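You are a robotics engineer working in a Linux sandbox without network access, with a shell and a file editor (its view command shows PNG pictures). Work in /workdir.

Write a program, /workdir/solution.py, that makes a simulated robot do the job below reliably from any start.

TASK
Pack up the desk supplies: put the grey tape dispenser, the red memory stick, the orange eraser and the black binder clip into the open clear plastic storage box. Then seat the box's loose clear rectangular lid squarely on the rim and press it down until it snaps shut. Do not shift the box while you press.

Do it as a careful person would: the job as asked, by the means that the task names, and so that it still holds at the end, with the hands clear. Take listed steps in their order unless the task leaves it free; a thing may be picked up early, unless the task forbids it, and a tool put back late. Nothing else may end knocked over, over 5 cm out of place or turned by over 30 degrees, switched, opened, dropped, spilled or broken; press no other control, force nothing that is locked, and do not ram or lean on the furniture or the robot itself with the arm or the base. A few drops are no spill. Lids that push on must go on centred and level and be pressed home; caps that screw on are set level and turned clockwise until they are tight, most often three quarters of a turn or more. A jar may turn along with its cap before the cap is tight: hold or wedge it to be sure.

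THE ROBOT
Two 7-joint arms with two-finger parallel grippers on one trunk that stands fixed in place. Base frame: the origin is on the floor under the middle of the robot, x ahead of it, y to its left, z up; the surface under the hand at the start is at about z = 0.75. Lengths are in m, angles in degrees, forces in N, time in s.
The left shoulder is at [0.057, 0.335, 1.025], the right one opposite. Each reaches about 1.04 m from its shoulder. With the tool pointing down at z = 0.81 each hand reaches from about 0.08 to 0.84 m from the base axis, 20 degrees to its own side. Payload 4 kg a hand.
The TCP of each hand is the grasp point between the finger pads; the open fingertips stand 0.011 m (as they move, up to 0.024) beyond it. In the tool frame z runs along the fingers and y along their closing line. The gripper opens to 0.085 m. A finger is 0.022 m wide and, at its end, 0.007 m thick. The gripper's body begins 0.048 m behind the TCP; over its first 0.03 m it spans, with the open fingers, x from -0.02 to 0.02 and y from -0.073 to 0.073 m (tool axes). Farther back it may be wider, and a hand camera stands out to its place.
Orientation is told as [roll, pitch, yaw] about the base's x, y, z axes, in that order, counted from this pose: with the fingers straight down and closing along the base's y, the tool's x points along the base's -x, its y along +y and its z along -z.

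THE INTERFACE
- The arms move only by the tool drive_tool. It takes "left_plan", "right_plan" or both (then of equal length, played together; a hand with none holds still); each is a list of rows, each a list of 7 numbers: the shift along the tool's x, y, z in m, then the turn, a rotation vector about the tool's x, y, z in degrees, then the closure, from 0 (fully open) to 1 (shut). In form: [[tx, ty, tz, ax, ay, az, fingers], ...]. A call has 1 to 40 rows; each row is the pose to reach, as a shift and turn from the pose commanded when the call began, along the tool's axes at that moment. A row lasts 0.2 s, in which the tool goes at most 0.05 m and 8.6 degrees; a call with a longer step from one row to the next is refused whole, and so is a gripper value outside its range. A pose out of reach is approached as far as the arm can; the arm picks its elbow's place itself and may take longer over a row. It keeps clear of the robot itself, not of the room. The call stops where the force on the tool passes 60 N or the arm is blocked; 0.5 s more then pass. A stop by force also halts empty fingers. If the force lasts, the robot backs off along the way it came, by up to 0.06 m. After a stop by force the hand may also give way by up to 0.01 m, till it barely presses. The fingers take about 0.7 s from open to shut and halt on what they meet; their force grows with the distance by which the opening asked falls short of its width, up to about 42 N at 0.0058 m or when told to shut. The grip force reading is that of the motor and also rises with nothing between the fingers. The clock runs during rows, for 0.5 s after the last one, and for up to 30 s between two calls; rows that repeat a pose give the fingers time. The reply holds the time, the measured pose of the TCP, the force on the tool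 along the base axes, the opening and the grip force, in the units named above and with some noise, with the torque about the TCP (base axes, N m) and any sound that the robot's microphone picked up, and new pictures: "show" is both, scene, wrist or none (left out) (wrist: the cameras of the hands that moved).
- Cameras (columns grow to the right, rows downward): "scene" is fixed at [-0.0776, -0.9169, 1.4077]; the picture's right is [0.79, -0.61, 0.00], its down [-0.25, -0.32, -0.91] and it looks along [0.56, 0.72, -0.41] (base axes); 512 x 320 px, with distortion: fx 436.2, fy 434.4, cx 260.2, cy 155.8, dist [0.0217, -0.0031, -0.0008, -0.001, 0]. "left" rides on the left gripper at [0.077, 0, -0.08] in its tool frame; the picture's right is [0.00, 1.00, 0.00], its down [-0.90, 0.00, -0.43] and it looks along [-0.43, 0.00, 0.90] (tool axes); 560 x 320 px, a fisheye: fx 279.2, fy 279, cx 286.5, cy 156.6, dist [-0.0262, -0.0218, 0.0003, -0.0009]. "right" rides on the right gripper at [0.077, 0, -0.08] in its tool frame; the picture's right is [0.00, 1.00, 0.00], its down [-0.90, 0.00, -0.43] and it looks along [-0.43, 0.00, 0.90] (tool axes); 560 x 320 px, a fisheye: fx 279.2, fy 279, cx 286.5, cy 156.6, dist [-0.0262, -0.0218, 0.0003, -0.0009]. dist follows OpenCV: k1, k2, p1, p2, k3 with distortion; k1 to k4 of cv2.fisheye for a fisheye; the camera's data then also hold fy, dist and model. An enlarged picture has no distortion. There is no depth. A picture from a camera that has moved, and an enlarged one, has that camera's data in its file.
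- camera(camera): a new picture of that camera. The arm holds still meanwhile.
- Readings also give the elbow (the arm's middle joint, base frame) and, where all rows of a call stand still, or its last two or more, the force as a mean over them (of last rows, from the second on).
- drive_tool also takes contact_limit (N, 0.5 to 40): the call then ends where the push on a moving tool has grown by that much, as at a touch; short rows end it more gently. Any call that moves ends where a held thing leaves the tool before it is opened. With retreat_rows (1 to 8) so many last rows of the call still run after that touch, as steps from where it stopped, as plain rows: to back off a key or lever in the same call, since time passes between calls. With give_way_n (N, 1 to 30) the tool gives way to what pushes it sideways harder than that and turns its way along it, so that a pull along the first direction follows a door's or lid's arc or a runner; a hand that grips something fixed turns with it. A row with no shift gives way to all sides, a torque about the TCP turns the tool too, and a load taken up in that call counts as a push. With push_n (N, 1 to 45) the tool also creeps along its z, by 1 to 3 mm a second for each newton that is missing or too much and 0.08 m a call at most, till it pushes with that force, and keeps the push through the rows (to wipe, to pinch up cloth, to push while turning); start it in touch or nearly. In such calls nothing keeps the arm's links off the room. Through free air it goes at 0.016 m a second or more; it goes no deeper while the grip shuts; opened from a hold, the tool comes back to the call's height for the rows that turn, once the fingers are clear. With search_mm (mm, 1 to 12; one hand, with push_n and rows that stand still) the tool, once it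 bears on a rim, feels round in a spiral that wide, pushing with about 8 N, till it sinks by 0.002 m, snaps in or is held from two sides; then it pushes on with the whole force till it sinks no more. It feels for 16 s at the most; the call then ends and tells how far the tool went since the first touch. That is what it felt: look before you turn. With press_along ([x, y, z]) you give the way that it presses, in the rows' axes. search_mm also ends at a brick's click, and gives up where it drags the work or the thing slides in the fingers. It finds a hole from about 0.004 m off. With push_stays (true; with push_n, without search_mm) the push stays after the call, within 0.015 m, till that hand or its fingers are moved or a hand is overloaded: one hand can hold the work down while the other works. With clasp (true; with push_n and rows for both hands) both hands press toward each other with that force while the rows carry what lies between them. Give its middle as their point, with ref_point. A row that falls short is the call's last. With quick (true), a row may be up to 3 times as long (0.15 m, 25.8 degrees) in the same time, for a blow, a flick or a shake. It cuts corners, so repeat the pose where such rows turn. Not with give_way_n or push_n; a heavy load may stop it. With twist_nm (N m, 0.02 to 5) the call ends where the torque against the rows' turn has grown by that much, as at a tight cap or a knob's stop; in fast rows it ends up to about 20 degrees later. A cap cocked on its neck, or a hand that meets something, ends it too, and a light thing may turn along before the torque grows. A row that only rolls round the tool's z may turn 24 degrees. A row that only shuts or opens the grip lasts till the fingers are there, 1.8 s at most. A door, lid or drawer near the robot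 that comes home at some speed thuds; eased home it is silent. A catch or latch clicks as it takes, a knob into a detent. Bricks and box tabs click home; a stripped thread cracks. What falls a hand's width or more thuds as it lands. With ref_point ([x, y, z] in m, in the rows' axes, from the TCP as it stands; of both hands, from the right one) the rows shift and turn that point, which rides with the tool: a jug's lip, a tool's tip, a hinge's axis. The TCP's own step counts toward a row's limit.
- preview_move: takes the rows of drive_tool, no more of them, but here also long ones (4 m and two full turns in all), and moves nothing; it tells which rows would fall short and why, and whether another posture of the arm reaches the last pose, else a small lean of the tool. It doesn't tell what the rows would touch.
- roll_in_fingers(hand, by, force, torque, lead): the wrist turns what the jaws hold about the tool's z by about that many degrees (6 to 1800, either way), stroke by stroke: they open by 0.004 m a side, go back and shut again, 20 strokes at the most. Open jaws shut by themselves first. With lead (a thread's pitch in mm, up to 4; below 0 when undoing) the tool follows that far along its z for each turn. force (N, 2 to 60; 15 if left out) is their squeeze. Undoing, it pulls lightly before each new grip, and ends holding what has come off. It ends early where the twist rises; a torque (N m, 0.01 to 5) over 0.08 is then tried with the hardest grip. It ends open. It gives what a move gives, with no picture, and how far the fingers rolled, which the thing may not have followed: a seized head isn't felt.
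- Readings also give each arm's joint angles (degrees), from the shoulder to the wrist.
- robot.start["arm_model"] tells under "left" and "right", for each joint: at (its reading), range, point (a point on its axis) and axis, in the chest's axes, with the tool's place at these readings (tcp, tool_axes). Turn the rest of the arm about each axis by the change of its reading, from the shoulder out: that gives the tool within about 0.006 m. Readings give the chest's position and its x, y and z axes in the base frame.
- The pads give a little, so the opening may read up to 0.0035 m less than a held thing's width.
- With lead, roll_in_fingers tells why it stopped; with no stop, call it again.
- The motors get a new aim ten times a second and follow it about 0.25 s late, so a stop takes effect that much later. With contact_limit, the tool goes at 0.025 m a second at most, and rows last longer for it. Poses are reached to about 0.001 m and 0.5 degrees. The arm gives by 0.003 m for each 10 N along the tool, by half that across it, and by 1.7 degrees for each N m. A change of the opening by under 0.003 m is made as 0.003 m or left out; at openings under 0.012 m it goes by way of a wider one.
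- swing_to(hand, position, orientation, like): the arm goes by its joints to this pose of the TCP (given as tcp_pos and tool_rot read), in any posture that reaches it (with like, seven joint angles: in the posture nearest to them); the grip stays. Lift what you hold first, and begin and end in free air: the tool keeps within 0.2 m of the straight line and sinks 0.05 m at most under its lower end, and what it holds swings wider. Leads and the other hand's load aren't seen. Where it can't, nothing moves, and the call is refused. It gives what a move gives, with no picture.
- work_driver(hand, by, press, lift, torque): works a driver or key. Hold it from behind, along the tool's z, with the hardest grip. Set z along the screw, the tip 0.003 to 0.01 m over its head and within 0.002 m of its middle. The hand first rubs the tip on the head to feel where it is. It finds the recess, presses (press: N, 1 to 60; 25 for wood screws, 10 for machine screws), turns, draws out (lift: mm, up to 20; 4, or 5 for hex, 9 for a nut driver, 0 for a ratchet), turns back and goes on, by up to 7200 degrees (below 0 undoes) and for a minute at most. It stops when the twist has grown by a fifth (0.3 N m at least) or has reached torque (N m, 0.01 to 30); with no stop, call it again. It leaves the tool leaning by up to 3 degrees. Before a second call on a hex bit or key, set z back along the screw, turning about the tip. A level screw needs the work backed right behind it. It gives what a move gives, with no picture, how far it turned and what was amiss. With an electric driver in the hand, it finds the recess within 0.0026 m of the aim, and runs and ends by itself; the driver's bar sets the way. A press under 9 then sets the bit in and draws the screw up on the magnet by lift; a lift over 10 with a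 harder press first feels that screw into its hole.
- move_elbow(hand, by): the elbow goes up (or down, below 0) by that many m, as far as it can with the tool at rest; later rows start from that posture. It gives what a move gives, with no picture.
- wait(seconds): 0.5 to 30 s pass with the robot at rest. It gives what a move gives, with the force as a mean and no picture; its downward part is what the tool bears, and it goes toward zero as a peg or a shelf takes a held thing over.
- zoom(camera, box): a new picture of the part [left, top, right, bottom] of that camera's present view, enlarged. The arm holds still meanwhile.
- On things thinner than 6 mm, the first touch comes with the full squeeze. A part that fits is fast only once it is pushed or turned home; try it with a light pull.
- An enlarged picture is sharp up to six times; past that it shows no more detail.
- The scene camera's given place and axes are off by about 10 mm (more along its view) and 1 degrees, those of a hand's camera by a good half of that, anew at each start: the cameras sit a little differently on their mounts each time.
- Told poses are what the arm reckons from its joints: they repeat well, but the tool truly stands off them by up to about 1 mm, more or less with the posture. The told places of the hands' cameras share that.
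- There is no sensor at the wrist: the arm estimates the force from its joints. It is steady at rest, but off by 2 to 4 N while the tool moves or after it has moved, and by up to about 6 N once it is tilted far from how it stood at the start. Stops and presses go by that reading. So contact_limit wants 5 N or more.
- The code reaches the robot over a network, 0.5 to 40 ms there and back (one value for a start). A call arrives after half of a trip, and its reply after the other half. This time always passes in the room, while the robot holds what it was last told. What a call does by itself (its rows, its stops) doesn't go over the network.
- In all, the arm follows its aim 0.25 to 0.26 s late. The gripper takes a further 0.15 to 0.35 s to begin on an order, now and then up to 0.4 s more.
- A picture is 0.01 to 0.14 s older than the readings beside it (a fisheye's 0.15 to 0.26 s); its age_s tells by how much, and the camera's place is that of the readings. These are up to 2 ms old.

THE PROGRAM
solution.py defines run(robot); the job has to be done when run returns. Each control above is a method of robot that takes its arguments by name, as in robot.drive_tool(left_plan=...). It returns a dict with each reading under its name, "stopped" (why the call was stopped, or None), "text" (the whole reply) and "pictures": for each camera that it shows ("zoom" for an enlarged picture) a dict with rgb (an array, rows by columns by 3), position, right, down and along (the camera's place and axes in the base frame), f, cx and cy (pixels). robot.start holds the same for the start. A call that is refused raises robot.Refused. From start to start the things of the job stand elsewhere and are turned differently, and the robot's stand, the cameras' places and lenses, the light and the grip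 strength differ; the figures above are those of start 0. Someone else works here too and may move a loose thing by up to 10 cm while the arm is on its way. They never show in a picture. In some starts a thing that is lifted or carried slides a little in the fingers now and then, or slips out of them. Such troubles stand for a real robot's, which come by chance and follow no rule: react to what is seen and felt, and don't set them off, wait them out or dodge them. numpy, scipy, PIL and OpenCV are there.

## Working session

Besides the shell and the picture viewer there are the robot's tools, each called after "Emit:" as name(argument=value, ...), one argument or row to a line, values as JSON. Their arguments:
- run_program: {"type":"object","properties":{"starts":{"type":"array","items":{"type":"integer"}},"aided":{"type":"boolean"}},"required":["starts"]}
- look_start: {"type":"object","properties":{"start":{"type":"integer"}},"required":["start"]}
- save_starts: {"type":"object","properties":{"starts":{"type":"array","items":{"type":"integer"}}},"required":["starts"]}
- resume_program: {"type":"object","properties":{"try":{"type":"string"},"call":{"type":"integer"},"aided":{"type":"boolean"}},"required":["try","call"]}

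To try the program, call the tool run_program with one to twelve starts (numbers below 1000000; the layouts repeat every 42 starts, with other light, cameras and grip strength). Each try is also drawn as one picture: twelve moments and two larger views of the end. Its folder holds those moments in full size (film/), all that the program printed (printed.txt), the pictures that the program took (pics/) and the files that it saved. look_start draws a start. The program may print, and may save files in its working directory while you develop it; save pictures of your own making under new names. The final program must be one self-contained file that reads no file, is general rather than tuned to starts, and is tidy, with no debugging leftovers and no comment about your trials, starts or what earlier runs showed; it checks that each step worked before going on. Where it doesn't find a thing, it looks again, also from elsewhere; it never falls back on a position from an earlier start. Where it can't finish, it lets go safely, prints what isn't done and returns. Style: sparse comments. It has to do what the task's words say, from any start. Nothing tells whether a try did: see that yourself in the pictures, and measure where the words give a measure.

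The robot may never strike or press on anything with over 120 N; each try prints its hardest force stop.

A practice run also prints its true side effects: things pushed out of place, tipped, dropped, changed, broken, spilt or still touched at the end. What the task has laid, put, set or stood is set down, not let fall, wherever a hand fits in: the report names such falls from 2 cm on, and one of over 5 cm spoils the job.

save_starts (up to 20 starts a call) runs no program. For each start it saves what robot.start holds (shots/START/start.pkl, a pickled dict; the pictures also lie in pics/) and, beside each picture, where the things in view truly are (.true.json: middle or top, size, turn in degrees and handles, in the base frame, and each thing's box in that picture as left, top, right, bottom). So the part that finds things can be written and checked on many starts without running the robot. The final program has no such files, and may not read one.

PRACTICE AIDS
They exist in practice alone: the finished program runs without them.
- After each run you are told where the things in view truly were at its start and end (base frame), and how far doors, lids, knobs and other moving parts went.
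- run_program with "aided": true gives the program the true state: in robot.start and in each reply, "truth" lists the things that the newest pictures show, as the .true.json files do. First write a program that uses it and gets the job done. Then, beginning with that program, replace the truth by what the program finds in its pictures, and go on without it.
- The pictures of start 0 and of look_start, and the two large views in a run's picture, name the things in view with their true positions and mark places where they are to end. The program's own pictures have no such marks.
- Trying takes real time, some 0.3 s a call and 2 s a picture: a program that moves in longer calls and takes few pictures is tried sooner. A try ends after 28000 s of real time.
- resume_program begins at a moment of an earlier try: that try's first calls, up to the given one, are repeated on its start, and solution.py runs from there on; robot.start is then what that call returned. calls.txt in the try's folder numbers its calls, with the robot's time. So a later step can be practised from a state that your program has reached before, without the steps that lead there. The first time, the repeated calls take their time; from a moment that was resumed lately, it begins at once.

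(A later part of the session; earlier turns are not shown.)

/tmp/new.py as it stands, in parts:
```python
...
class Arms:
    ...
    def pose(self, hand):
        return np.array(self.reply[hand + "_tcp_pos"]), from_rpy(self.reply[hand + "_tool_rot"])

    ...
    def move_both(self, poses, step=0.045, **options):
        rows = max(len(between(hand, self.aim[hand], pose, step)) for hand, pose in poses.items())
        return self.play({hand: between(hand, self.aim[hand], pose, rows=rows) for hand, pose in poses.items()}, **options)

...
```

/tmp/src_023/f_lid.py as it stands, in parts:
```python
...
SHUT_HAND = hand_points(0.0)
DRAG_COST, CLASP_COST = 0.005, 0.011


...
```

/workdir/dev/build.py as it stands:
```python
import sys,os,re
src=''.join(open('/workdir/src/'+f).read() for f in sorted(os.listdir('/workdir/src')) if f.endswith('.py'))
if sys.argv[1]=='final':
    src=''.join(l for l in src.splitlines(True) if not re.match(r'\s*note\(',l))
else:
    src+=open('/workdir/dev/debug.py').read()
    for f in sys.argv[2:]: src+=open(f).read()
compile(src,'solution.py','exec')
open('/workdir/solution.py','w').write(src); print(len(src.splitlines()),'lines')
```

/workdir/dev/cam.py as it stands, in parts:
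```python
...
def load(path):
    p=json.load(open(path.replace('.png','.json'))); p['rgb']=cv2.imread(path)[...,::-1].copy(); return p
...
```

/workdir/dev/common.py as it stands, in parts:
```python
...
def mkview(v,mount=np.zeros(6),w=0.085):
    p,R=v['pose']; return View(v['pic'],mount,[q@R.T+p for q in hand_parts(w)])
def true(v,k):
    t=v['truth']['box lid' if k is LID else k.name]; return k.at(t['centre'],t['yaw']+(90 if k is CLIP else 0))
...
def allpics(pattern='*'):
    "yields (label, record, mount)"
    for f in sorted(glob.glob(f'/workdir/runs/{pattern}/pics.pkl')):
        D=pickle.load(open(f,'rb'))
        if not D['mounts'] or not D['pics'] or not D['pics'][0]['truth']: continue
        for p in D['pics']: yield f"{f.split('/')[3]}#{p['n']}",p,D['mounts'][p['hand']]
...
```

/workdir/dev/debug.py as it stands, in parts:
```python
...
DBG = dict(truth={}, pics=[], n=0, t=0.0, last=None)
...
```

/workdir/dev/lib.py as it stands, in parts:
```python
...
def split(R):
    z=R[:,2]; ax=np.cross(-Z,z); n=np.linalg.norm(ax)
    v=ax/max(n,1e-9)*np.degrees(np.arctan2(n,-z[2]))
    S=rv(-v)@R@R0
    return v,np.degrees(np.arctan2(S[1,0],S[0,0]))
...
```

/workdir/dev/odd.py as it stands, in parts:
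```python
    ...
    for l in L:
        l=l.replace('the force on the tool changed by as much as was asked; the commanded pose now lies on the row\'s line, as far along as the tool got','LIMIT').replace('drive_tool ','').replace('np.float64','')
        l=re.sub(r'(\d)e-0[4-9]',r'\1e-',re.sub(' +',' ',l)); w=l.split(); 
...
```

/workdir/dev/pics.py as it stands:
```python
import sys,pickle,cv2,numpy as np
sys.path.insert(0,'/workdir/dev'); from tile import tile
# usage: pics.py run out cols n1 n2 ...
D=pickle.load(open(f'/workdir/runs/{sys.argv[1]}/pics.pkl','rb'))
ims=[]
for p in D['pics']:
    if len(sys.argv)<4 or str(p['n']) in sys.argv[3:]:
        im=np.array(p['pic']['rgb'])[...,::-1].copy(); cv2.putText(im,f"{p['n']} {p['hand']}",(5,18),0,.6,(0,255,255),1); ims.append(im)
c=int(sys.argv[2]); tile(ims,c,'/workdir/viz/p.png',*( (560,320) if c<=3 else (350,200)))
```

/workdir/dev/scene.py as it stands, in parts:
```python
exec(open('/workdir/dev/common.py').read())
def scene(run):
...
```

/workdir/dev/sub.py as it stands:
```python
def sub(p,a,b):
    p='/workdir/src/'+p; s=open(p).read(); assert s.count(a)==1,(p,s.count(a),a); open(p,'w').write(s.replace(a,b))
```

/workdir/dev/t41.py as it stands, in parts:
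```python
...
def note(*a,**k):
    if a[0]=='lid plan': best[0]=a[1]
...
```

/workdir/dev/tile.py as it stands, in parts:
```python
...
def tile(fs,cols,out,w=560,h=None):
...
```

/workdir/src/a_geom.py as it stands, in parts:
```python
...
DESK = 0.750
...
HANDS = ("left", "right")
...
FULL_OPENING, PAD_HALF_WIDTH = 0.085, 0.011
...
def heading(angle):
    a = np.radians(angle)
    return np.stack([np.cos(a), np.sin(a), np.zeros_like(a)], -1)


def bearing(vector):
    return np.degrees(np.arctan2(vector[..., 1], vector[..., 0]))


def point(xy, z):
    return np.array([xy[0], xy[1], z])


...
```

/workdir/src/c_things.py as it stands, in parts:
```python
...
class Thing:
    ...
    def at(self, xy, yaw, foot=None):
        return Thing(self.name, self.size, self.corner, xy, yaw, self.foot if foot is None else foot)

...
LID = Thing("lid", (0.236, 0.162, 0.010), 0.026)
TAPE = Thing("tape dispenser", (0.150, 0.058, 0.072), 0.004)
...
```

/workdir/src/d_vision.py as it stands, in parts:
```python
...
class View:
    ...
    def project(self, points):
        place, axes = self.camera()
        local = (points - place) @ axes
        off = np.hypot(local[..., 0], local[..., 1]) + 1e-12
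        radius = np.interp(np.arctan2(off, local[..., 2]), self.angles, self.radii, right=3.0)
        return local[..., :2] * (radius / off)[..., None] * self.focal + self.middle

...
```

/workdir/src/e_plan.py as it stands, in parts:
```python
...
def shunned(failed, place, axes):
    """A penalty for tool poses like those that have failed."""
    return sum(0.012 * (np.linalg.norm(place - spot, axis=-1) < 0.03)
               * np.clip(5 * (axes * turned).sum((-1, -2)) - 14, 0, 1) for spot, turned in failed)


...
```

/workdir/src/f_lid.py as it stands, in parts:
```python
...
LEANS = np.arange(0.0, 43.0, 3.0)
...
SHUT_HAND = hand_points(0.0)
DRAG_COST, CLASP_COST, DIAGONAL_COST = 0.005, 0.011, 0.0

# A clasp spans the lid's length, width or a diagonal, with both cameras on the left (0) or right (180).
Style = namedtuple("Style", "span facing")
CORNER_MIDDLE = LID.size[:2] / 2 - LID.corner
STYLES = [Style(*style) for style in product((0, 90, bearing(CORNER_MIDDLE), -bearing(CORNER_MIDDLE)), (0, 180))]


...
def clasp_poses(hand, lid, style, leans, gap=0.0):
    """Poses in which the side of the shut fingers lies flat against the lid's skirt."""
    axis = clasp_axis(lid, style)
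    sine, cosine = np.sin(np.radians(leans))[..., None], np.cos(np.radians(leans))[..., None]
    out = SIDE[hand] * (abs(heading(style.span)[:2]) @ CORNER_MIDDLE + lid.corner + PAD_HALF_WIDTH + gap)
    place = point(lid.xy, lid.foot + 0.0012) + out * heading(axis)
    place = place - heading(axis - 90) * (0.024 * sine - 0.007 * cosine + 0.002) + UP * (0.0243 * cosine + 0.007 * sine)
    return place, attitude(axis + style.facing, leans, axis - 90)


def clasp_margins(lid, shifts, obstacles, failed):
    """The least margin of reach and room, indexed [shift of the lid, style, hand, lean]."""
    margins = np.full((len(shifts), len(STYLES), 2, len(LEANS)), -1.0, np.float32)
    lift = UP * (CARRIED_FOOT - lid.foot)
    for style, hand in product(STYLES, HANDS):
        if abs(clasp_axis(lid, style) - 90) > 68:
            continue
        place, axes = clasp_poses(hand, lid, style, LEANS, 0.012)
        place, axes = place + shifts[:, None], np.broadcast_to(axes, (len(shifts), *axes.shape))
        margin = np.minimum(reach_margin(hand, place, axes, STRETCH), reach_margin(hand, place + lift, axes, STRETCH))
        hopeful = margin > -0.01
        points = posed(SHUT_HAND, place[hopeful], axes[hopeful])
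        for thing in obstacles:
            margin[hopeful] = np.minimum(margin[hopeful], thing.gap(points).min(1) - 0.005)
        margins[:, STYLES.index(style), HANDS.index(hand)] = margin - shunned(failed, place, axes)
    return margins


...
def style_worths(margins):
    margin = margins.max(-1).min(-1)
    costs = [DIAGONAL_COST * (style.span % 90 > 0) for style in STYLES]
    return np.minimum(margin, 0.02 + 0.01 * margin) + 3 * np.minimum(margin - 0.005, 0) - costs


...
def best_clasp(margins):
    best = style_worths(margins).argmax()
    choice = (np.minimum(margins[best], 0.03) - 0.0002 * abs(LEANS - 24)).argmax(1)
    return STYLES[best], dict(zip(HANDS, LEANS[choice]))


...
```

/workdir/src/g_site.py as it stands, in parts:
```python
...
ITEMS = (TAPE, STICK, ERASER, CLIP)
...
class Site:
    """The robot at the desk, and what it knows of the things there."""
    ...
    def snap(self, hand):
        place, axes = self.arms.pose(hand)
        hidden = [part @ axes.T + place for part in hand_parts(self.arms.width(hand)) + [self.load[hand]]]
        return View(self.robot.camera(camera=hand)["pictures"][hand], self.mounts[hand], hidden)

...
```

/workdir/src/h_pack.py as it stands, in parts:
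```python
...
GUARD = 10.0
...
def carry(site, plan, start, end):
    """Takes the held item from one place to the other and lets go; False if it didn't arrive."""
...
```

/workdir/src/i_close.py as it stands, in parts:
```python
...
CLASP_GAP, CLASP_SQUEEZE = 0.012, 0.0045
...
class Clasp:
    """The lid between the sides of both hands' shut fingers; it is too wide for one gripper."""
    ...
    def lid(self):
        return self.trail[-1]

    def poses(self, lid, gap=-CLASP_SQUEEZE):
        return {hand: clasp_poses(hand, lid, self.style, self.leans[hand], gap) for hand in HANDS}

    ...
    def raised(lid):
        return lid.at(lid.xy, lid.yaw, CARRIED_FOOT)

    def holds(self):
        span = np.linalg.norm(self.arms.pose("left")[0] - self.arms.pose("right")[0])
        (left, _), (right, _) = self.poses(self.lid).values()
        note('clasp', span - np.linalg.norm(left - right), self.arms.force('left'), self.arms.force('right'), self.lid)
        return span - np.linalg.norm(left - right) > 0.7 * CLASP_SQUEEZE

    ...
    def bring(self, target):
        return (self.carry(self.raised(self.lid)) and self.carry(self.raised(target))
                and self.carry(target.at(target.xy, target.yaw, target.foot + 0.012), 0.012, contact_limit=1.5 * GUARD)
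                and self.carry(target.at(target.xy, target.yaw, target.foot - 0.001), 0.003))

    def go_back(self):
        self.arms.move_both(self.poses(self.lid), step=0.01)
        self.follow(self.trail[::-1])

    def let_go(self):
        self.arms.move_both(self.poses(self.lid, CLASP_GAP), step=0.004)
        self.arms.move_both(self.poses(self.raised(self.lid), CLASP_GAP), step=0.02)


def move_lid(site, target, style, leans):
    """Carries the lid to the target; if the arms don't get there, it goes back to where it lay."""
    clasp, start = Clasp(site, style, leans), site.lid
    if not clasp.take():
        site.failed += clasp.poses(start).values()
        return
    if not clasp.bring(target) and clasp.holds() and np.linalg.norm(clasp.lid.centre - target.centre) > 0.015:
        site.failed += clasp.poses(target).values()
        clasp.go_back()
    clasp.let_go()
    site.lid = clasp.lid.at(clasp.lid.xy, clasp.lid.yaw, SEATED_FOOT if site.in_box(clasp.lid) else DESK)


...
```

Emit:
resume_program(
  try="043_start92",
  call=145,
  aided=true,
)

```text
start 92: the program ran to its end; ended at 400 s after 60 calls; force stops 0; side effects: none; picture: runs/044_start92/film.png
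truly, at the start (base frame, m): tape dispenser middle [0.542, -0.356, 0.786], turned -161.0 degrees; storage box middle [0.833, -0.086, 0.801], turned 86.0 degrees; memory stick middle [0.539, 0.275, 0.755], turned -128.0 degrees; eraser middle [0.651, -0.04, 0.756], turned -168.0 degrees; binder clip middle [0.558, 0.179, 0.758], turned -3.0 degrees
truly, at the end (base frame, m): tape dispenser middle [0.858, -0.112, 0.79], turned 86.0 degrees; storage box middle [0.829, -0.086, 0.801], turned 86.0 degrees; memory stick middle [0.814, -0.002, 0.759], turned 146.0 degrees; eraser middle [0.795, -0.09, 0.76], turned 177.0 degrees; binder clip middle [0.799, -0.037, 0.762], turned 80.0 degrees; box lid middle [0.755, 0.214, 0.755], turned -97.0 degrees; display headset middle [0.795, 0.584, 0.792], turned -60.0 degrees; torn wrapper middle [0.966, -0.015, 0.757], its own corners [[0.928, -0.04, 0.751], [0.995, -0.04, 0.767], [1.004, 0.01, 0.753], [0.935, 0.013, 0.77]], 89% lying open; stapler arm middle [1.041, 0.058, 0.795], turned to -22.0 degrees (shut -22.0, open 0.0); stapler middle [1.042, 0.06, 0.763], turned -104.0 degrees; clip box lid middle [1.161, 0.107, 0.789], turned to -0.0 degrees (shut 0.0, open 150.0); paper clip box middle [1.162, 0.108, 0.769], turned -62.0 degrees
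truly, parts that move: stapler arm turns from -22 (shut) to 0 (open) degrees: -22 at the start, -22 to -22 on the way, -22 at the end; clip box lid turns from 0 (shut) to 150 (open) degrees: -0 at the start, -0 to -0 on the way, -0 at the end; clear report folder cover flap turns from 0 (shut) to 180 (open) degrees: -0 at the start, -0 to -0 on the way, -0 at the end; left cable flap turns from 0 (shut) to 100 (open) degrees: -0 at the start, -0 to -0 on the way, -0 at the end
calls 60 pics 18 cpu 1
```

```bash
cd /workdir; sed 's/np.float64//g; s/  */ /g' runs/044_start92/log.txt | cut -c1-150 | head -50; python dev/pics.py 044_start92 2 5 6 25 26
```

```text
#3 t313 down (42 24) [0.0924 -0.255 -0.342] [-0.551 0.704 0.154] [0.3 1.2 -0.2] [-0.4 1.6 -0.2]
#4 t315 shut (42 24) [2.06 2.41 3.26] [-0.917 -1.76 0.554]
#4 t315 clasp 0.0051 [3.4 4.2 2.1] [-4.3 -2.4 -0.3] <lid 0.721,0.174,-90 err -2.0,0.0,1.0>
#7 t317 clasp -0.0008 [-0.3 0.1 -1.4] [-0.4 1.8 -1.7] <lid 0.721,0.174,-90 err -3.0,-2.0,1.0>
#8 t318 clasp 0.0000 [-1.9 0.5 8.3] [0 1.5 0] <lid 0.721,0.174,-90 err -3.0,-2.0,1.0>
#9 t318 TRUE box lid [0.733, 0.188, 0.755] -91 tilt 0 [0.75, 0.76]
#13 t328 down (36 24) [-0.279 -0.716 0.0264] [-0.451 0.304 -0.0463] [-0.2 0.2 -1.4] [0.6 2.2 -1.3]
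#14 t330 shut (36 24) [1.49 1.95 4.33] [-0.517 -1.36 -0.146]
#14 t330 clasp 0.0039 [1.2 3.7 2.9] [-2.2 -2.6 -1.3] <lid 0.732,0.189,-90 err -2.0,-1.0,1.0>
#17 t332 clasp -0.0006 [0.1 0.1 -1.1] [0.3 1.5 -2.9] <lid 0.732,0.189,-90 err -2.0,-2.0,1.0>
#18 t333 clasp -0.0007 [-1.3 1.4 6.1] [-1.9 0.6 3] <lid 0.732,0.189,-90 err -3.0,-2.0,1.0>
#19 t333 TRUE box lid [0.744, 0.202, 0.755] -91 tilt 0 [0.75, 0.76]
#23 t344 down (30 24) [0.271 -0.0297 0.156] [-0.0719 -0.296 -0.146] [1.2 0 -0.3] [-1 2.6 0.7]
#24 t346 shut (30 24) [2.38 5.28 2.16] [-0.784 -2.31 0.854]
#24 t346 clasp 0.0081 [4.7 5.3 -0.7] [-5.5 -5.3 1.7] <lid 0.744,0.203,-91 err -1.0,-1.0,0.0>
#27 t346 TRUE box lid [0.744, 0.203, 0.762] -91 tilt 1 [0.754, 0.771]
#27 t347 clasp 0.0080 [4.1 5.5 -2.9] [-4.2 -2.2 -3] <lid 0.744,0.203,-91 err 0.0,0.0,0.0>
#28 t347 TRUE box lid [0.745, 0.204, 0.756] -91 tilt 1 [0.75, 0.763]
#28 t349 clasp 0.0074 [3.6 5.6 -1.8] [-5.5 -3.4 1.9] <lid 0.744,0.203,-91 err -1.0,-1.0,0.0>
#33 t359 down (39 24) [-0.0766 -0.609 0.0101] [0.18 0.566 0.0537] [1.3 1 -0.9] [0.4 1.5 0]
#34 t361 shut (39 24) [1.38 2.25 4.01] [-0.975 -1.19 -0.0463]
#34 t361 clasp 0.0042 [1.5 3.4 2.9] [-3.3 -2.5 0.2] <lid 0.744,0.202,-92 err -2.0,-1.0,1.0>
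#37 t363 clasp -0.0008 [0.3 -0.1 0.2] [0.5 1.8 -1.6] <lid 0.744,0.202,-92 err -3.0,-1.0,1.0>
#38 t364 clasp 0.0001 [-1.7 0.7 7.1] [-0.7 0.6 4.3] <lid 0.744,0.202,-92 err -3.0,-2.0,1.0>
#39 t364 TRUE box lid [0.756, 0.215, 0.755] -93 tilt 0 [0.75, 0.76]
#43 t375 down (24 42) [0.0068 -0.371 0.154] [-0.476 0.514 0.458] [0.8 0.8 -0.4] [0 0.9 -0.2]
#44 t377 shut (24 42) [2.1 6.13 1.45] [-1.07 -2.49 0.358]
#44 t377 clasp 0.0089 [4.6 7.6 -0.7] [-5.2 -5.4 0.7] <lid 0.755,0.216,-93 err 0.0,-1.0,0.0>
#47 t377 TRUE box lid [0.756, 0.217, 0.762] -94 tilt 1 [0.755, 0.769]
#47 t378 clasp 0.0081 [4.3 4.6 -1.3] [-3.5 -2.8 -3.6] <lid 0.755,0.216,-93 err -1.0,-1.0,1.0>
#48 t378 TRUE box lid [0.756, 0.217, 0.756] -94 tilt 0 [0.75, 0.762]
#48 t380 clasp 0.0079 [3.7 6.2 0.5] [-3.8 -2.9 1.6] <lid 0.755,0.216,-93 err -1.0,-1.0,1.0>
#53 t392 down (24 36) [-0.773 -0.00724 -0.246] [-0.0152 0.0426 0.226] [1.6 -0.1 0.7] [1.1 3.9 -1.2]
#54 t393 shut (24 36) [2.3 5.46 1.25] [-1.18 -2.43 0.426]
#54 t393 clasp 0.0084 [4.7 3.6 -0.8] [-4 -3.5 0.2] <lid 0.755,0.215,-95 err -1.0,-1.0,0.0>
#57 t393 TRUE box lid [0.756, 0.216, 0.762] -96 tilt 1 [0.755, 0.769]
#57 t395 clasp 0.0079 [3.7 6.3 -1] [-2.6 -1.2 -4.4] <lid 0.755,0.215,-95 err -1.0,-1.0,1.0>
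#58 t395 TRUE box lid [0.756, 0.216, 0.755] -96 tilt 0 [0.75, 0.761]
#58 t396 clasp 0.0078 [6.1 6.3 -0.4] [-2.3 -0.4 0.3] <lid 0.755,0.215,-95 err -1.0,-1.0,1.0>
#999 t0 FINAL box lid [0.755, 0.214, 0.755] -97.0 0 [0.75, 0.76]
#999 t0 FINAL storage box [0.829, -0.086, 0.801] 86.0 0 [0.75, 0.852]
```

View /workdir/viz/p.png

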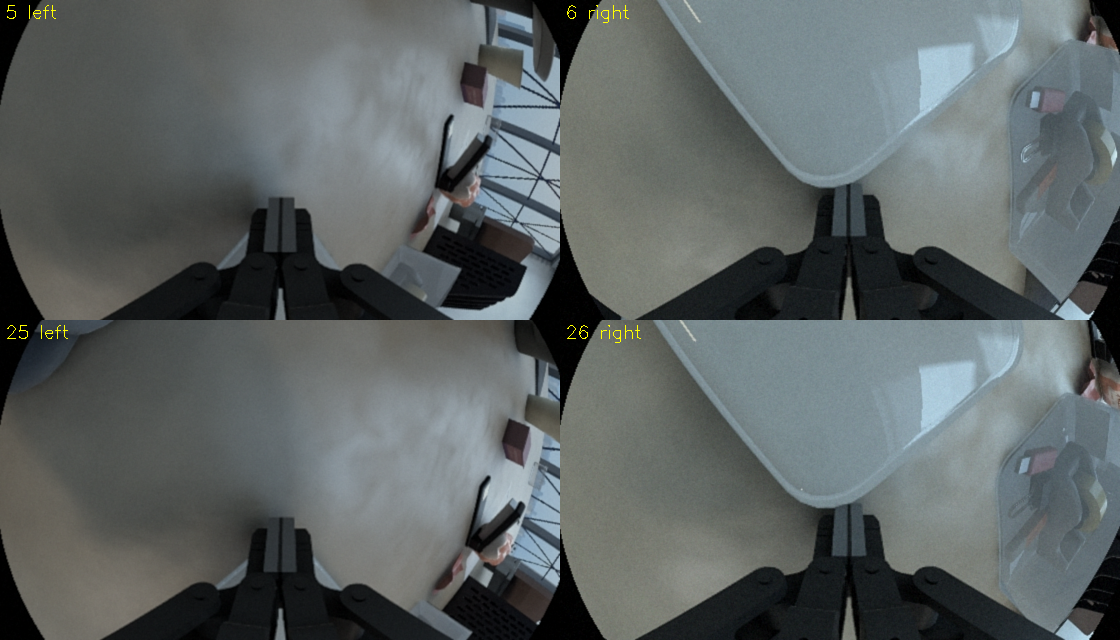

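```bash
cd /workdir; cat > dev/x_diag.py <<'E'

def _run(robot):
    site = Site(robot); arms = site.arms
    arms.closure = {h: 1.0 for h in HANDS}
    def lid_now():
        site.snap('left'); t = DBG['truth']['box lid']; return LID.at(t['centre'], t['yaw'])
    for span, leans in ((-33.6, (42, 24)), (-33.6, (42, 42)), (-33.6, (24, 42)), (-33.6, (18, 24)), (-35.5, (42, 42)), (-35.5, (24, 24)), (-32.3, (42, 42)), (-37.5, (42, 42))):
        site.lid = lid = lid_now()
        c = Clasp(site, Style(span, 0), dict(zip(HANDS, map(float, leans))))
        arms.move_both(c.poses(c.raised(lid), CLASP_GAP), step=0.02)
        arms.move_both(c.poses(lid, CLASP_GAP), step=0.01, rest=1, contact_limit=GUARD)
        arms.move_both(c.poses(lid), step=0.003, rest=1)
        note('shut', span, leans, *[(arms.pose(h)[0] - c.poses(lid)[h][0]) * 1000 for h in HANDS])
        if c.carry(lid.at(lid.xy, lid.yaw, DESK + 0.012), 0.004): c.carry(lid, 0.004)
        c.let_go()
    DBG['site'] = site
E
python dev/build.py dev dev/x_diag.py
```

```text
1706 lines
```

Emit:
resume_program(
  try="043_start92",
  call=145,
  aided=true,
)

```text
start 92: the program ran to its end; ended at 432 s after 63 calls; force stops 0; side effects: none; picture: runs/045_start92/film.png
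truly, at the start (base frame, m): tape dispenser middle [0.542, -0.356, 0.786], turned -161.0 degrees; storage box middle [0.833, -0.086, 0.801], turned 86.0 degrees; memory stick middle [0.539, 0.275, 0.755], turned -128.0 degrees; eraser middle [0.651, -0.04, 0.756], turned -168.0 degrees; binder clip middle [0.558, 0.179, 0.758], turned -3.0 degrees
truly, at the end (base frame, m): tape dispenser middle [0.858, -0.112, 0.79], turned 86.0 degrees; storage box middle [0.829, -0.086, 0.801], turned 86.0 degrees; memory stick middle [0.814, -0.002, 0.759], turned 146.0 degrees; eraser middle [0.795, -0.09, 0.76], turned 177.0 degrees; binder clip middle [0.799, -0.037, 0.762], turned 80.0 degrees; box lid middle [0.719, 0.17, 0.755], turned -92.0 degrees; display headset middle [0.795, 0.584, 0.792], turned -60.0 degrees; paper serviette middle [1.161, 0.33, 0.892], its own corners [[1.087, 0.34, 0.892], [1.151, 0.257, 0.892], [1.234, 0.321, 0.892], [1.17, 0.404, 0.892]], 100% lying open; stapler arm middle [1.041, 0.058, 0.795], turned to -22.0 degrees (shut -22.0, open 0.0); metal spacer middle [1.174, 0.252, 0.896], turned -90.0 degrees; stapler middle [1.042, 0.06, 0.763], turned -104.0 degrees; tall plastic cup middle [1.179, 0.334, 1.001], turned -90.0 degrees; torn wrapper middle [0.966, -0.015, 0.757], its own corners [[0.928, -0.04, 0.751], [0.995, -0.04, 0.767], [1.004, 0.01, 0.753], [0.935, 0.013, 0.77]], 89% lying open; clip box lid middle [1.161, 0.107, 0.789], turned to -0.0 degrees (shut 0.0, open 150.0); metal spacer middle [1.221, 0.227, 0.896], turned -90.0 degrees; paper clip box middle [1.162, 0.108, 0.769], turned -62.0 degrees
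truly, parts that move: stapler arm turns from -22 (shut) to 0 (open) degrees: -22 at the start, -22 to -22 on the way, -22 at the end; clip box lid turns from 0 (shut) to 150 (open) degrees: -0 at the start, -0 to -0 on the way, -0 at the end; left cable flap turns from 0 (shut) to 100 (open) degrees: -0 at the start, -0 to -0 on the way, -0 at the end
calls 63 pics 8 cpu 0
```

```bash
cd /workdir; sed 's/np.float64//g; s/  */ /g' runs/045_start92/log.txt | cut -c1-130 | head -50
```

```text
#4 t315 shut -33.6 (42 24) [3.97 8.24 2.06] [-1.8 -4.32 0.154]
#5 t315 TRUE box lid [0.721, 0.175, 0.766] -90 tilt 1 [0.758, 0.774]
#5 t317 clasp 0.0134 [5.2 6.9 -2] [-4.9 -5 -3.3] <lid 0.721,0.174,-90 err 0.0,-1.0,0.0>
#6 t317 TRUE box lid [0.721, 0.175, 0.756] -90 tilt 1 [0.75, 0.763]
#6 t318 clasp 0.0134 [6.4 8.1 -0.9] [-5.4 -5.8 2.4] <lid 0.721,0.174,-90 err 0.0,-1.0,0.0>
#12 t329 TRUE box lid [0.721, 0.176, 0.756] -90 tilt 1 [0.75, 0.763]
#12 t331 shut -33.6 (42 42) [4.63 9.62 3.06] [-1.27 -5.02 -0.342]
#13 t331 TRUE box lid [0.72, 0.176, 0.766] -90 tilt 1 [0.759, 0.774]
#13 t333 clasp 0.0153 [5 8.8 -2] [-4.5 -7 -2.6] <lid 0.719,0.174,-91 err -1.0,-2.0,-1.0>
#14 t333 TRUE box lid [0.721, 0.177, 0.756] -90 tilt 1 [0.75, 0.763]
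#14 t334 clasp 0.0155 [6.2 6.7 -1.9] [-6.8 -6.9 3.3] <lid 0.719,0.174,-91 err -2.0,-3.0,-1.0>
#15 t334 TRUE box lid [0.718, 0.173, 0.755] -91 tilt 0 [0.75, 0.76]
#20 t347 shut -33.6 (24 42) [4.37 9.67 2.25] [-2.17 -4.82 -0.442]
#21 t347 TRUE box lid [0.719, 0.175, 0.767] -90 tilt 1 [0.759, 0.774]
#21 t349 clasp 0.0156 [6.5 9.2 -1.8] [-6.7 -6.4 -4.4] <lid 0.718,0.173,-91 err -1.0,-2.0,-1.0>
#22 t349 TRUE box lid [0.719, 0.175, 0.756] -90 tilt 0 [0.75, 0.762]
#22 t350 clasp 0.0152 [5.4 9 -0.5] [-6.4 -7.4 1.5] <lid 0.718,0.173,-91 err -1.0,-2.0,-1.0>
#23 t350 TRUE box lid [0.717, 0.173, 0.755] -91 tilt 0 [0.75, 0.76]
#28 t363 shut -33.6 (18 24) [3.52 9.45 2.33] [-2.03 -4.57 -0.246]
#29 t363 TRUE box lid [0.718, 0.174, 0.767] -90 tilt 1 [0.759, 0.775]
#29 t365 clasp 0.0143 [6.6 8.8 -0.9] [-6.5 -6 -2.3] <lid 0.717,0.173,-91 err -1.0,-1.0,-1.0>
#30 t365 TRUE box lid [0.718, 0.174, 0.756] -90 tilt 1 [0.75, 0.763]
#30 t366 clasp 0.0144 [6.2 9.1 0.4] [-7 -6.6 2.1] <lid 0.717,0.173,-91 err -1.0,-1.0,-1.0>
#36 t377 TRUE box lid [0.719, 0.175, 0.756] -90 tilt 0 [0.75, 0.762]
#36 t379 shut -35.5 (42 42) [4.95 10.7 2.36] [-1.18 -4.64 -0.342]
#37 t379 TRUE box lid [0.719, 0.174, 0.766] -91 tilt 1 [0.759, 0.774]
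#37 t381 clasp 0.0159 [6.9 8.5 -1.9] [-5.4 -6.1 -3.2] <lid 0.717,0.172,-91 err -2.0,-2.0,0.0>
#38 t381 TRUE box lid [0.719, 0.175, 0.756] -90 tilt 0 [0.75, 0.762]
#38 t383 clasp 0.0159 [6.8 9.9 0.3] [-4.8 -6.7 0.6] <lid 0.717,0.172,-91 err -2.0,-3.0,-1.0>
#39 t383 TRUE box lid [0.716, 0.171, 0.755] -92 tilt 0 [0.75, 0.76]
#44 t395 shut -35.5 (24 24) [4.23 8.79 2.85] [-2.42 -5.22 -0.246]
#45 t395 TRUE box lid [0.717, 0.174, 0.767] -91 tilt 1 [0.759, 0.775]
#45 t397 clasp 0.0152 [8 9 -0.8] [-5.2 -5.6 -3.2] <lid 0.716,0.171,-92 err -1.0,-3.0,-1.0>
#46 t397 TRUE box lid [0.717, 0.174, 0.756] -91 tilt 1 [0.75, 0.763]
#46 t399 clasp 0.0148 [6.4 9.1 -0.7] [-5.3 -5.6 1.8] <lid 0.716,0.171,-92 err -1.0,-3.0,-1.0>
#47 t399 TRUE box lid [0.715, 0.171, 0.755] -92 tilt 0 [0.75, 0.76]
#52 t409 TRUE box lid [0.72, 0.172, 0.755] -93 tilt 0 [0.75, 0.76]
#52 t411 shut -32.3 (42 42) [3.02 2.59 5.86] [-1.48 -2.38 -0.342]
#53 t411 TRUE box lid [0.721, 0.176, 0.755] -93 tilt 0 [0.75, 0.76]
#53 t413 clasp -0.0010 [0.6 0.5 -0.9] [1.3 2.4 -1.7] <lid 0.715,0.171,-92 err -6.0,-5.0,1.0>
#59 t423 TRUE box lid [0.72, 0.172, 0.756] -92 tilt 0 [0.75, 0.761]
#59 t425 shut -37.5 (42 42) [2.02 4.28 1.26] [-1.27 -1.38 3.36]
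#60 t425 TRUE box lid [0.72, 0.171, 0.764] -92 tilt 2 [0.755, 0.773]
#60 t427 clasp 0.0059 [3.9 4.5 -1] [-3.5 -1.9 -3.9] <lid 0.721,0.176,-93 err 1.0,5.0,-1.0>
#61 t427 TRUE box lid [0.72, 0.172, 0.756] -92 tilt 0 [0.75, 0.762]
#61 t428 clasp 0.0058 [3.5 4.7 -1.1] [-5.2 -3.4 5.6] <lid 0.721,0.176,-93 err 1.0,4.0,-1.0>
#999 t0 FINAL box lid [0.719, 0.17, 0.755] -92.0 0 [0.75, 0.76]
#999 t0 FINAL storage box [0.829, -0.086, 0.801] 86.0 0 [0.75, 0.852]
```

```bash
cd /workdir; PYTHONPATH=dev python - <<'E'
from sub import sub
sub('f_lid.py','''Style = namedtuple("Style", "span facing")
CORNER_MIDDLE = LID.size[:2] / 2 - LID.corner
STYLES = [Style(*style) for style in product((0, 90, bearing(CORNER_MIDDLE), -bearing(CORNER_MIDDLE)), (0, 180))]
''','''Style = namedtuple("Style", "span length cost facing")
SPANS = (0, LID.size[0], 0.0), (90, LID.size[1], 0.0), (34.7, 0.272, 0.022), (-34.7, 0.272, 0.022)
STYLES = [Style(*span, facing) for span, facing in product(SPANS, (0, 180))]
''')
sub('f_lid.py','''(abs(heading(style.span)[:2]) @ CORNER_MIDDLE + lid.corner + PAD_HALF_WIDTH + gap)''','''(style.length / 2 + PAD_HALF_WIDTH + gap)''')
sub('f_lid.py','''DRAG_COST, CLASP_COST, DIAGONAL_COST = 0.005, 0.011, 0.0
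''','''DRAG_COST, CLASP_COST = 0.005, 0.011
''')
sub('f_lid.py','''    costs = [DIAGONAL_COST * (style.span % 90 > 0) for style in STYLES]
    return np.minimum(margin, 0.02 + 0.01 * margin) + 3 * np.minimum(margin - 0.005, 0) - costs
''','''    return np.minimum(margin, 0.02 + 0.01 * margin) + 3 * np.minimum(margin - 0.005, 0) - [style.cost for style in STYLES]
''')
sub('f_lid.py','''= margin - shunned(failed, place, axes)''','''= np.minimum(margin, 0.025) - shunned(failed, place, axes)''')
sub('f_lid.py','''(np.minimum(margins[best], 0.03) - 0.0002 * abs(LEANS - 24))''','''(margins[best] - 0.0002 * abs(LEANS - 24))''')
sub('i_close.py','''    if not clasp.bring(target) and clasp.holds() and np.linalg.norm(clasp.lid.centre - target.centre) > 0.015:
        site.failed += clasp.poses(target).values()
        clasp.go_back()
''','''    if not clasp.bring(target) and np.linalg.norm(clasp.lid.centre - target.centre) > 0.015:
        site.failed += clasp.poses(target if clasp.holds() else start).values()
        if clasp.holds():
            clasp.go_back()
''')
E
cat runs/03[5-9]*/log.txt | grep " clasp " | awk '{printf "%.3f\n",$4}' | sort -n | uniq -c | tr '\n' ';'; echo
cat > dev/inhand.py <<'E'
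exec(open('/workdir/dev/common.py').read())
import re
def inhand(pattern):
    for f in sorted(glob.glob(f'/workdir/runs/{pattern}/log.txt')):
        D=pickle.load(open(f.replace('log.txt','pics.pkl'),'rb')); P={p['n']:p for p in D['pics']}
        for m in re.finditer(r'#(\d+) t\d+ in hand (\w+ ?[a-z]*) 0 (\S+) (\S+) (\S+) (\S+)',open(f).read()):
            p=P[int(m[1])]; k={k.name:k for k in ITEMS}[m[2].strip()]
            yield f.split('/')[3]+'#'+m[1],p,mkview(p,D['mounts'][p['hand']],p['width']),k.at((float(m[3]),float(m[4])),float(m[5]),float(m[6])),D['mounts'][p['hand']]
E
cat > /tmp/t.py <<'E'
exec(open('/workdir/dev/inhand.py').read())
ims=[]
for l,p,v,it,mo in inhand('043*'):
    if it.name!=TAPE.name or p['width']<0.04: continue
    im=np.array(p['pic']['rgb'])[...,::-1].copy(); it=true(p,TAPE)
    for x,z in ((-0.075,0.058),(-0.063,0.058),(-0.05,0.06),(-0.03,0.063),(0,0.068),(0.03,0.072),(0.05,0.066),(0.061,0.05),(0.075,0.037)):
        q=v.project(point(it.xy,it.foot+z)+x*heading(it.yaw)); cv2.circle(im,(int(q[0]),int(q[1])),2,(0,0,255),-1); cv2.putText(im,f'{x*1e3:.0f}',(int(q[0])+5,int(q[1])),0,.4,(0,0,255),1)
    cv2.putText(im,l,(5,18),0,.6,(0,255,255),1); ims.append(im)
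tile(ims,3,'/workdir/viz/p.png',560,320)
E
python /tmp/t.py
```

```text
      2 -0.000;      1 0.002;      4 0.006;     30 0.007;    142 0.008;    262 0.009;     21 0.010;      2 0.011;
```

View /workdir/viz/p.png

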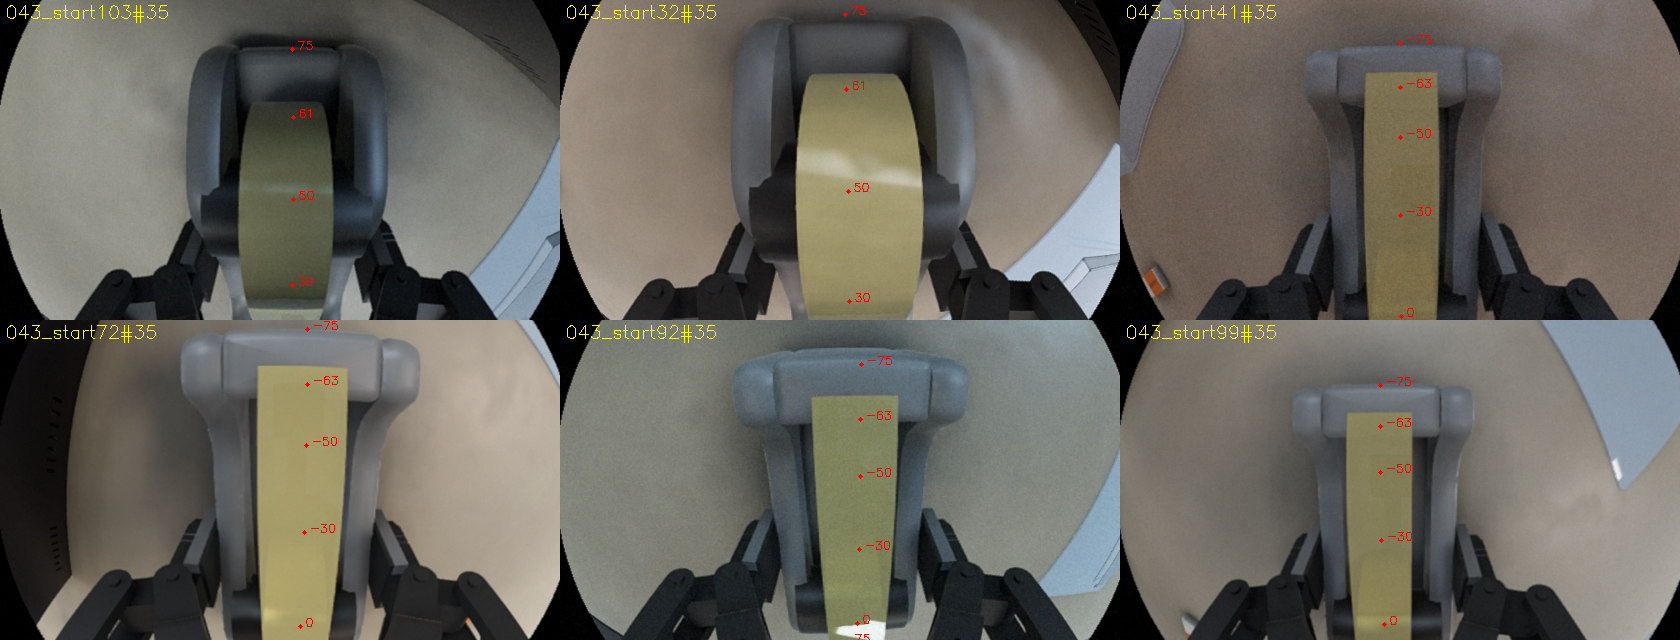

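```bash
cd /workdir; ls; wc -l src/*; cat src/h_pack.py
```

```text
dev
final_v1.py
pics
runs
shots
solution.py
src
src_bak039
start0
viz
  103 src/a_geom.py
   85 src/b_motion.py
  110 src/c_things.py
  334 src/d_vision.py
  227 src/e_plan.py
  150 src/f_lid.py
  227 src/g_site.py
  178 src/h_pack.py
  195 src/i_close.py
   21 src/z_run.py
 1630 total


# ---------------------------------------------------------------- packing

GUARD = 10.0
LIGHT_SQUEEZE = 0.004
HIGHEST_RELEASE = 0.022


def others(site, kind):
    return [item for name, item in site.items.items() if name != kind.name]


def obstacles(site, item):
    return [site.box, *site.clutter, *others(site, item)] + [site.lid] * int(item.foot < site.lid.top)


def box_axes(box):
    """The box's length and width as directions that point away from the robot."""
    return [way * np.sign(way @ (box.centre - SHOULDER["right"])) for way in heading(box.yaw + np.array([0.0, 90.0]))]


def box_goal(site, kind):
    packed = [part for item in others(site, kind) if site.in_box(item) for part in blocks(item)]
    along, across = box_axes(site.box)

    def askew_or_far(shell):
        return 0.1 * (np.ptp(shell @ across, axis=1) - TAPE.size[1]) + 0.1 * (shell.mean(1) - site.box.centre) @ along

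    return Goal(site.box, site.clutter + packed, askew_or_far if kind.name == TAPE.name else lambda shell: 0.0)


def corner_goal(site, side):
    along, across = box_axes(site.box)
    away = 0.5 * along - 2 * side * across
    return Goal(site.box, site.clutter, lambda shell: (shell.mean(1) - site.box.centre) @ away + 0.003 * side)


def desk_goal(site, item):
    """A free patch of desk that both hands reach, with the item's length pointing away from the robot."""
    around = obstacles(site, item) + [site.lid]
    spots = grid((site.front_edge + 0.15, 0.0), (0.1, 0.16), 0.01, DESK).reshape(-1, 3)
    room = np.minimum.reduce([thing.outside(spots) for thing in around])
    spot = spots[(np.minimum(room, 0.09) - 0.1 * abs(spots[:, 1] + 0.05) - 0.05 * spots[:, 0]).argmax()]
    return Goal(Thing("desk", (0.03, 0.03, 0.0), xy=spot), around, lambda shell: 0.1 * np.ptp(shell[..., 1], axis=1))


def choose_transfer(site, item, may_detour=True):
    """Straight into the box, or by way of a free spot if the item lies badly for that."""
    around, goal = obstacles(site, item), box_goal(site, item)
    plan = best_transfer(item, goal, around, site.failed)
    note('plan', item.name, plan.hand, plan.grip.turn, plan.score, plan.margin, plan.row[0].round(2))
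    if may_detour and (plan.margin < 0.003 or (plan.score < 0.002 and not plan.heavy)):
        aside = best_transfer(item, desk_goal(site, item), around, site.failed)
        onward = best_transfer(aside.outcome, goal, around, site.failed)
        note('aside', aside.hand, aside.score, aside.margin, aside.outcome.xy, 'onward', onward.hand, onward.score, onward.margin)
        if min(aside.score + 0.006, onward.score) > plan.score + 0.004:
            return aside
    return plan


def still_there(view, item):
    if np.isnan(view.sample(grid(item.xy, item.size[:2] / 2 + 0.005, 0.004, item.top, item.yaw))).mean() > 0.05:
        note('hidden', item.name)
        return True
    found = find_item(view, item, item.xy, 0.07, 0.001)
    note('pre-grasp', *(found[0] if found else ()))
    return any(apart(seen, item) < 0.012 for seen, _ in found)


def back_out(site, plan, poses, opening):
    place, axes, back = poses
    site.arms.set_fingers(plan.hand, opening)
    site.load[plan.hand] = EMPTY
    site.arms.move(plan.hand, place + back, axes, step=0.02)


def take(site, plan, check_first):
    """Closes the fingers on the item; False, with the hand clear again, if they didn't get it."""
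    arms, hand = site.arms, plan.hand
    place, axes, back = plan.pick
    site.make_way(hand)
    arms.closure[hand] = 0.0
    if not site.travel(hand, place + back, axes) or (check_first and not still_there(site.snap(hand), plan.item)):
        return False
    arms.set_fingers(hand, plan.opening)
    arms.move(hand, place, axes, step=0.01, contact_limit=GUARD)
    if arms.pose(hand)[0][2] < place[2] + 0.003:
        arms.set_fingers(hand, 0.0)
        note('gripped', arms.width(hand), plan.width, plan.item)
        note('in hand', plan.item.name, site.snap(hand) and 0, *plan.item.xy, plan.item.yaw, plan.item.foot)
        if min(plan.width, *plan.item.size) - 0.004 < arms.width(hand) < plan.width + 0.005:
            if not plan.heavy:
                arms.set_fingers(hand, arms.width(hand) - LIGHT_SQUEEZE)
                note('eased', arms.width(hand), arms.reply[hand + '_grasp_force'])
            site.load[hand], arms.lost = posed(plan.item.shell(), *plan.hold)[0], False
            return True
    back_out(site, plan, plan.pick, plan.opening)
    return False


def carry(site, plan, start, end):
    """Takes the held item from one place to the other and lets go; False if it didn't arrive."""
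    arms, hand = site.arms, plan.hand
    place, axes, back = end
    arms.move(hand, start[0] + start[2], start[1], step=0.02)
    if not (arms.holds(hand) and site.travel(hand, place + back, axes)):
        return False
    if plan.goal.walled and end is plan.put and has_moved(site.snap(hand), site.box):
        return False
    arms.move(hand, place + 0.001 * UP, axes, step=0.01, contact_limit=GUARD)
    note('put', arms.pose(hand)[0][2] - place[2], arms.width(hand), arms.force(hand), plan.outcome)
    if not arms.holds(hand) or arms.pose(hand)[0][2] > place[2] + HIGHEST_RELEASE:
        arms.move(hand, place + back, step=0.02)
        return False
    back_out(site, plan, end, plan.release)
    return True


def transfer(site, plan):
    """Moves the item that is in the hand; if that fails, it goes back to where it was taken."""
    arms, hand = site.arms, plan.hand
    if carry(site, plan, plan.pick, plan.put):
        site.items[plan.item.name] = plan.outcome
        return True
    if not (arms.holds(hand) and carry(site, plan, (*arms.aim[hand], np.zeros(3)), plan.pick)):
        site.items[plan.item.name] = plan.item.at(arms.pose(hand)[0], plan.item.yaw)
        set_down(site, hand)
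    site.locate_box()
    return False


def set_down(site, hand):
    """Lowers whatever the hand still holds onto what lies under it, and opens."""
    arms, place = site.arms, site.arms.pose(hand)[0]
    if arms.holds(hand):
        arms.move(hand, point(place, DESK + 0.02), step=0.01, contact_limit=GUARD)
        arms.set_fingers(hand, arms.width(hand) + 0.01)
        arms.move(hand, place, step=0.02)
    site.load[hand] = EMPTY


def pack(site, kind):
    """Puts the item into the box and looks whether it is there."""
    released, before = False, None
    for attempt in range(8):
        item = site.locate_item(kind, afield=not released)
        if item is None or site.in_box(item):
            return released or item is not None
        plan = choose_transfer(site, item, attempt < 5)
        settled, before = before is not None and apart(item, before) < 0.006, item
        taken = take(site, plan, not settled)
        moved = taken and transfer(site, plan)
        if not moved:
            site.failed.append((plan.put if taken else plan.pick)[:2])
        released = moved and plan.goal.walled
    return released


def make_room(site):
    """Eases the packed dispenser into a corner, which leaves the small things a strip of floor."""
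    arms = site.arms
    for _ in range(3):
        item, across = site.items[TAPE.name], box_axes(site.box)[1]
        options = [Shift(hand, item, site.box, site.clutter).solve(corner_goal(site, side))
                   for hand, side in product(HANDS, (-1, 1))]
        plan = max(options, key=lambda option: option.score)
        now, then = (abs((pose.centre - site.box.centre) @ across) for pose in (item, plan.outcome))
        note('room', item, now, then, plan.hand, plan.margin, plan.row[0].round(2))
        if plan.margin < 0 or then < now + 0.008:
            return
        if take(site, plan, False):
            hand, (start, _, _), (end, axes, _) = plan.hand, plan.pick, plan.put
            if arms.move(hand, start + Shift.LIFT, step=0.004) and arms.move(hand, end + Shift.LIFT, axes, step=0.008):
                arms.move(hand, end, step=0.003, contact_limit=GUARD)
            back_out(site, plan, (*arms.pose(hand), plan.put[2]), plan.release)
        if site.locate_item(TAPE, afield=False) is None:
            return
```

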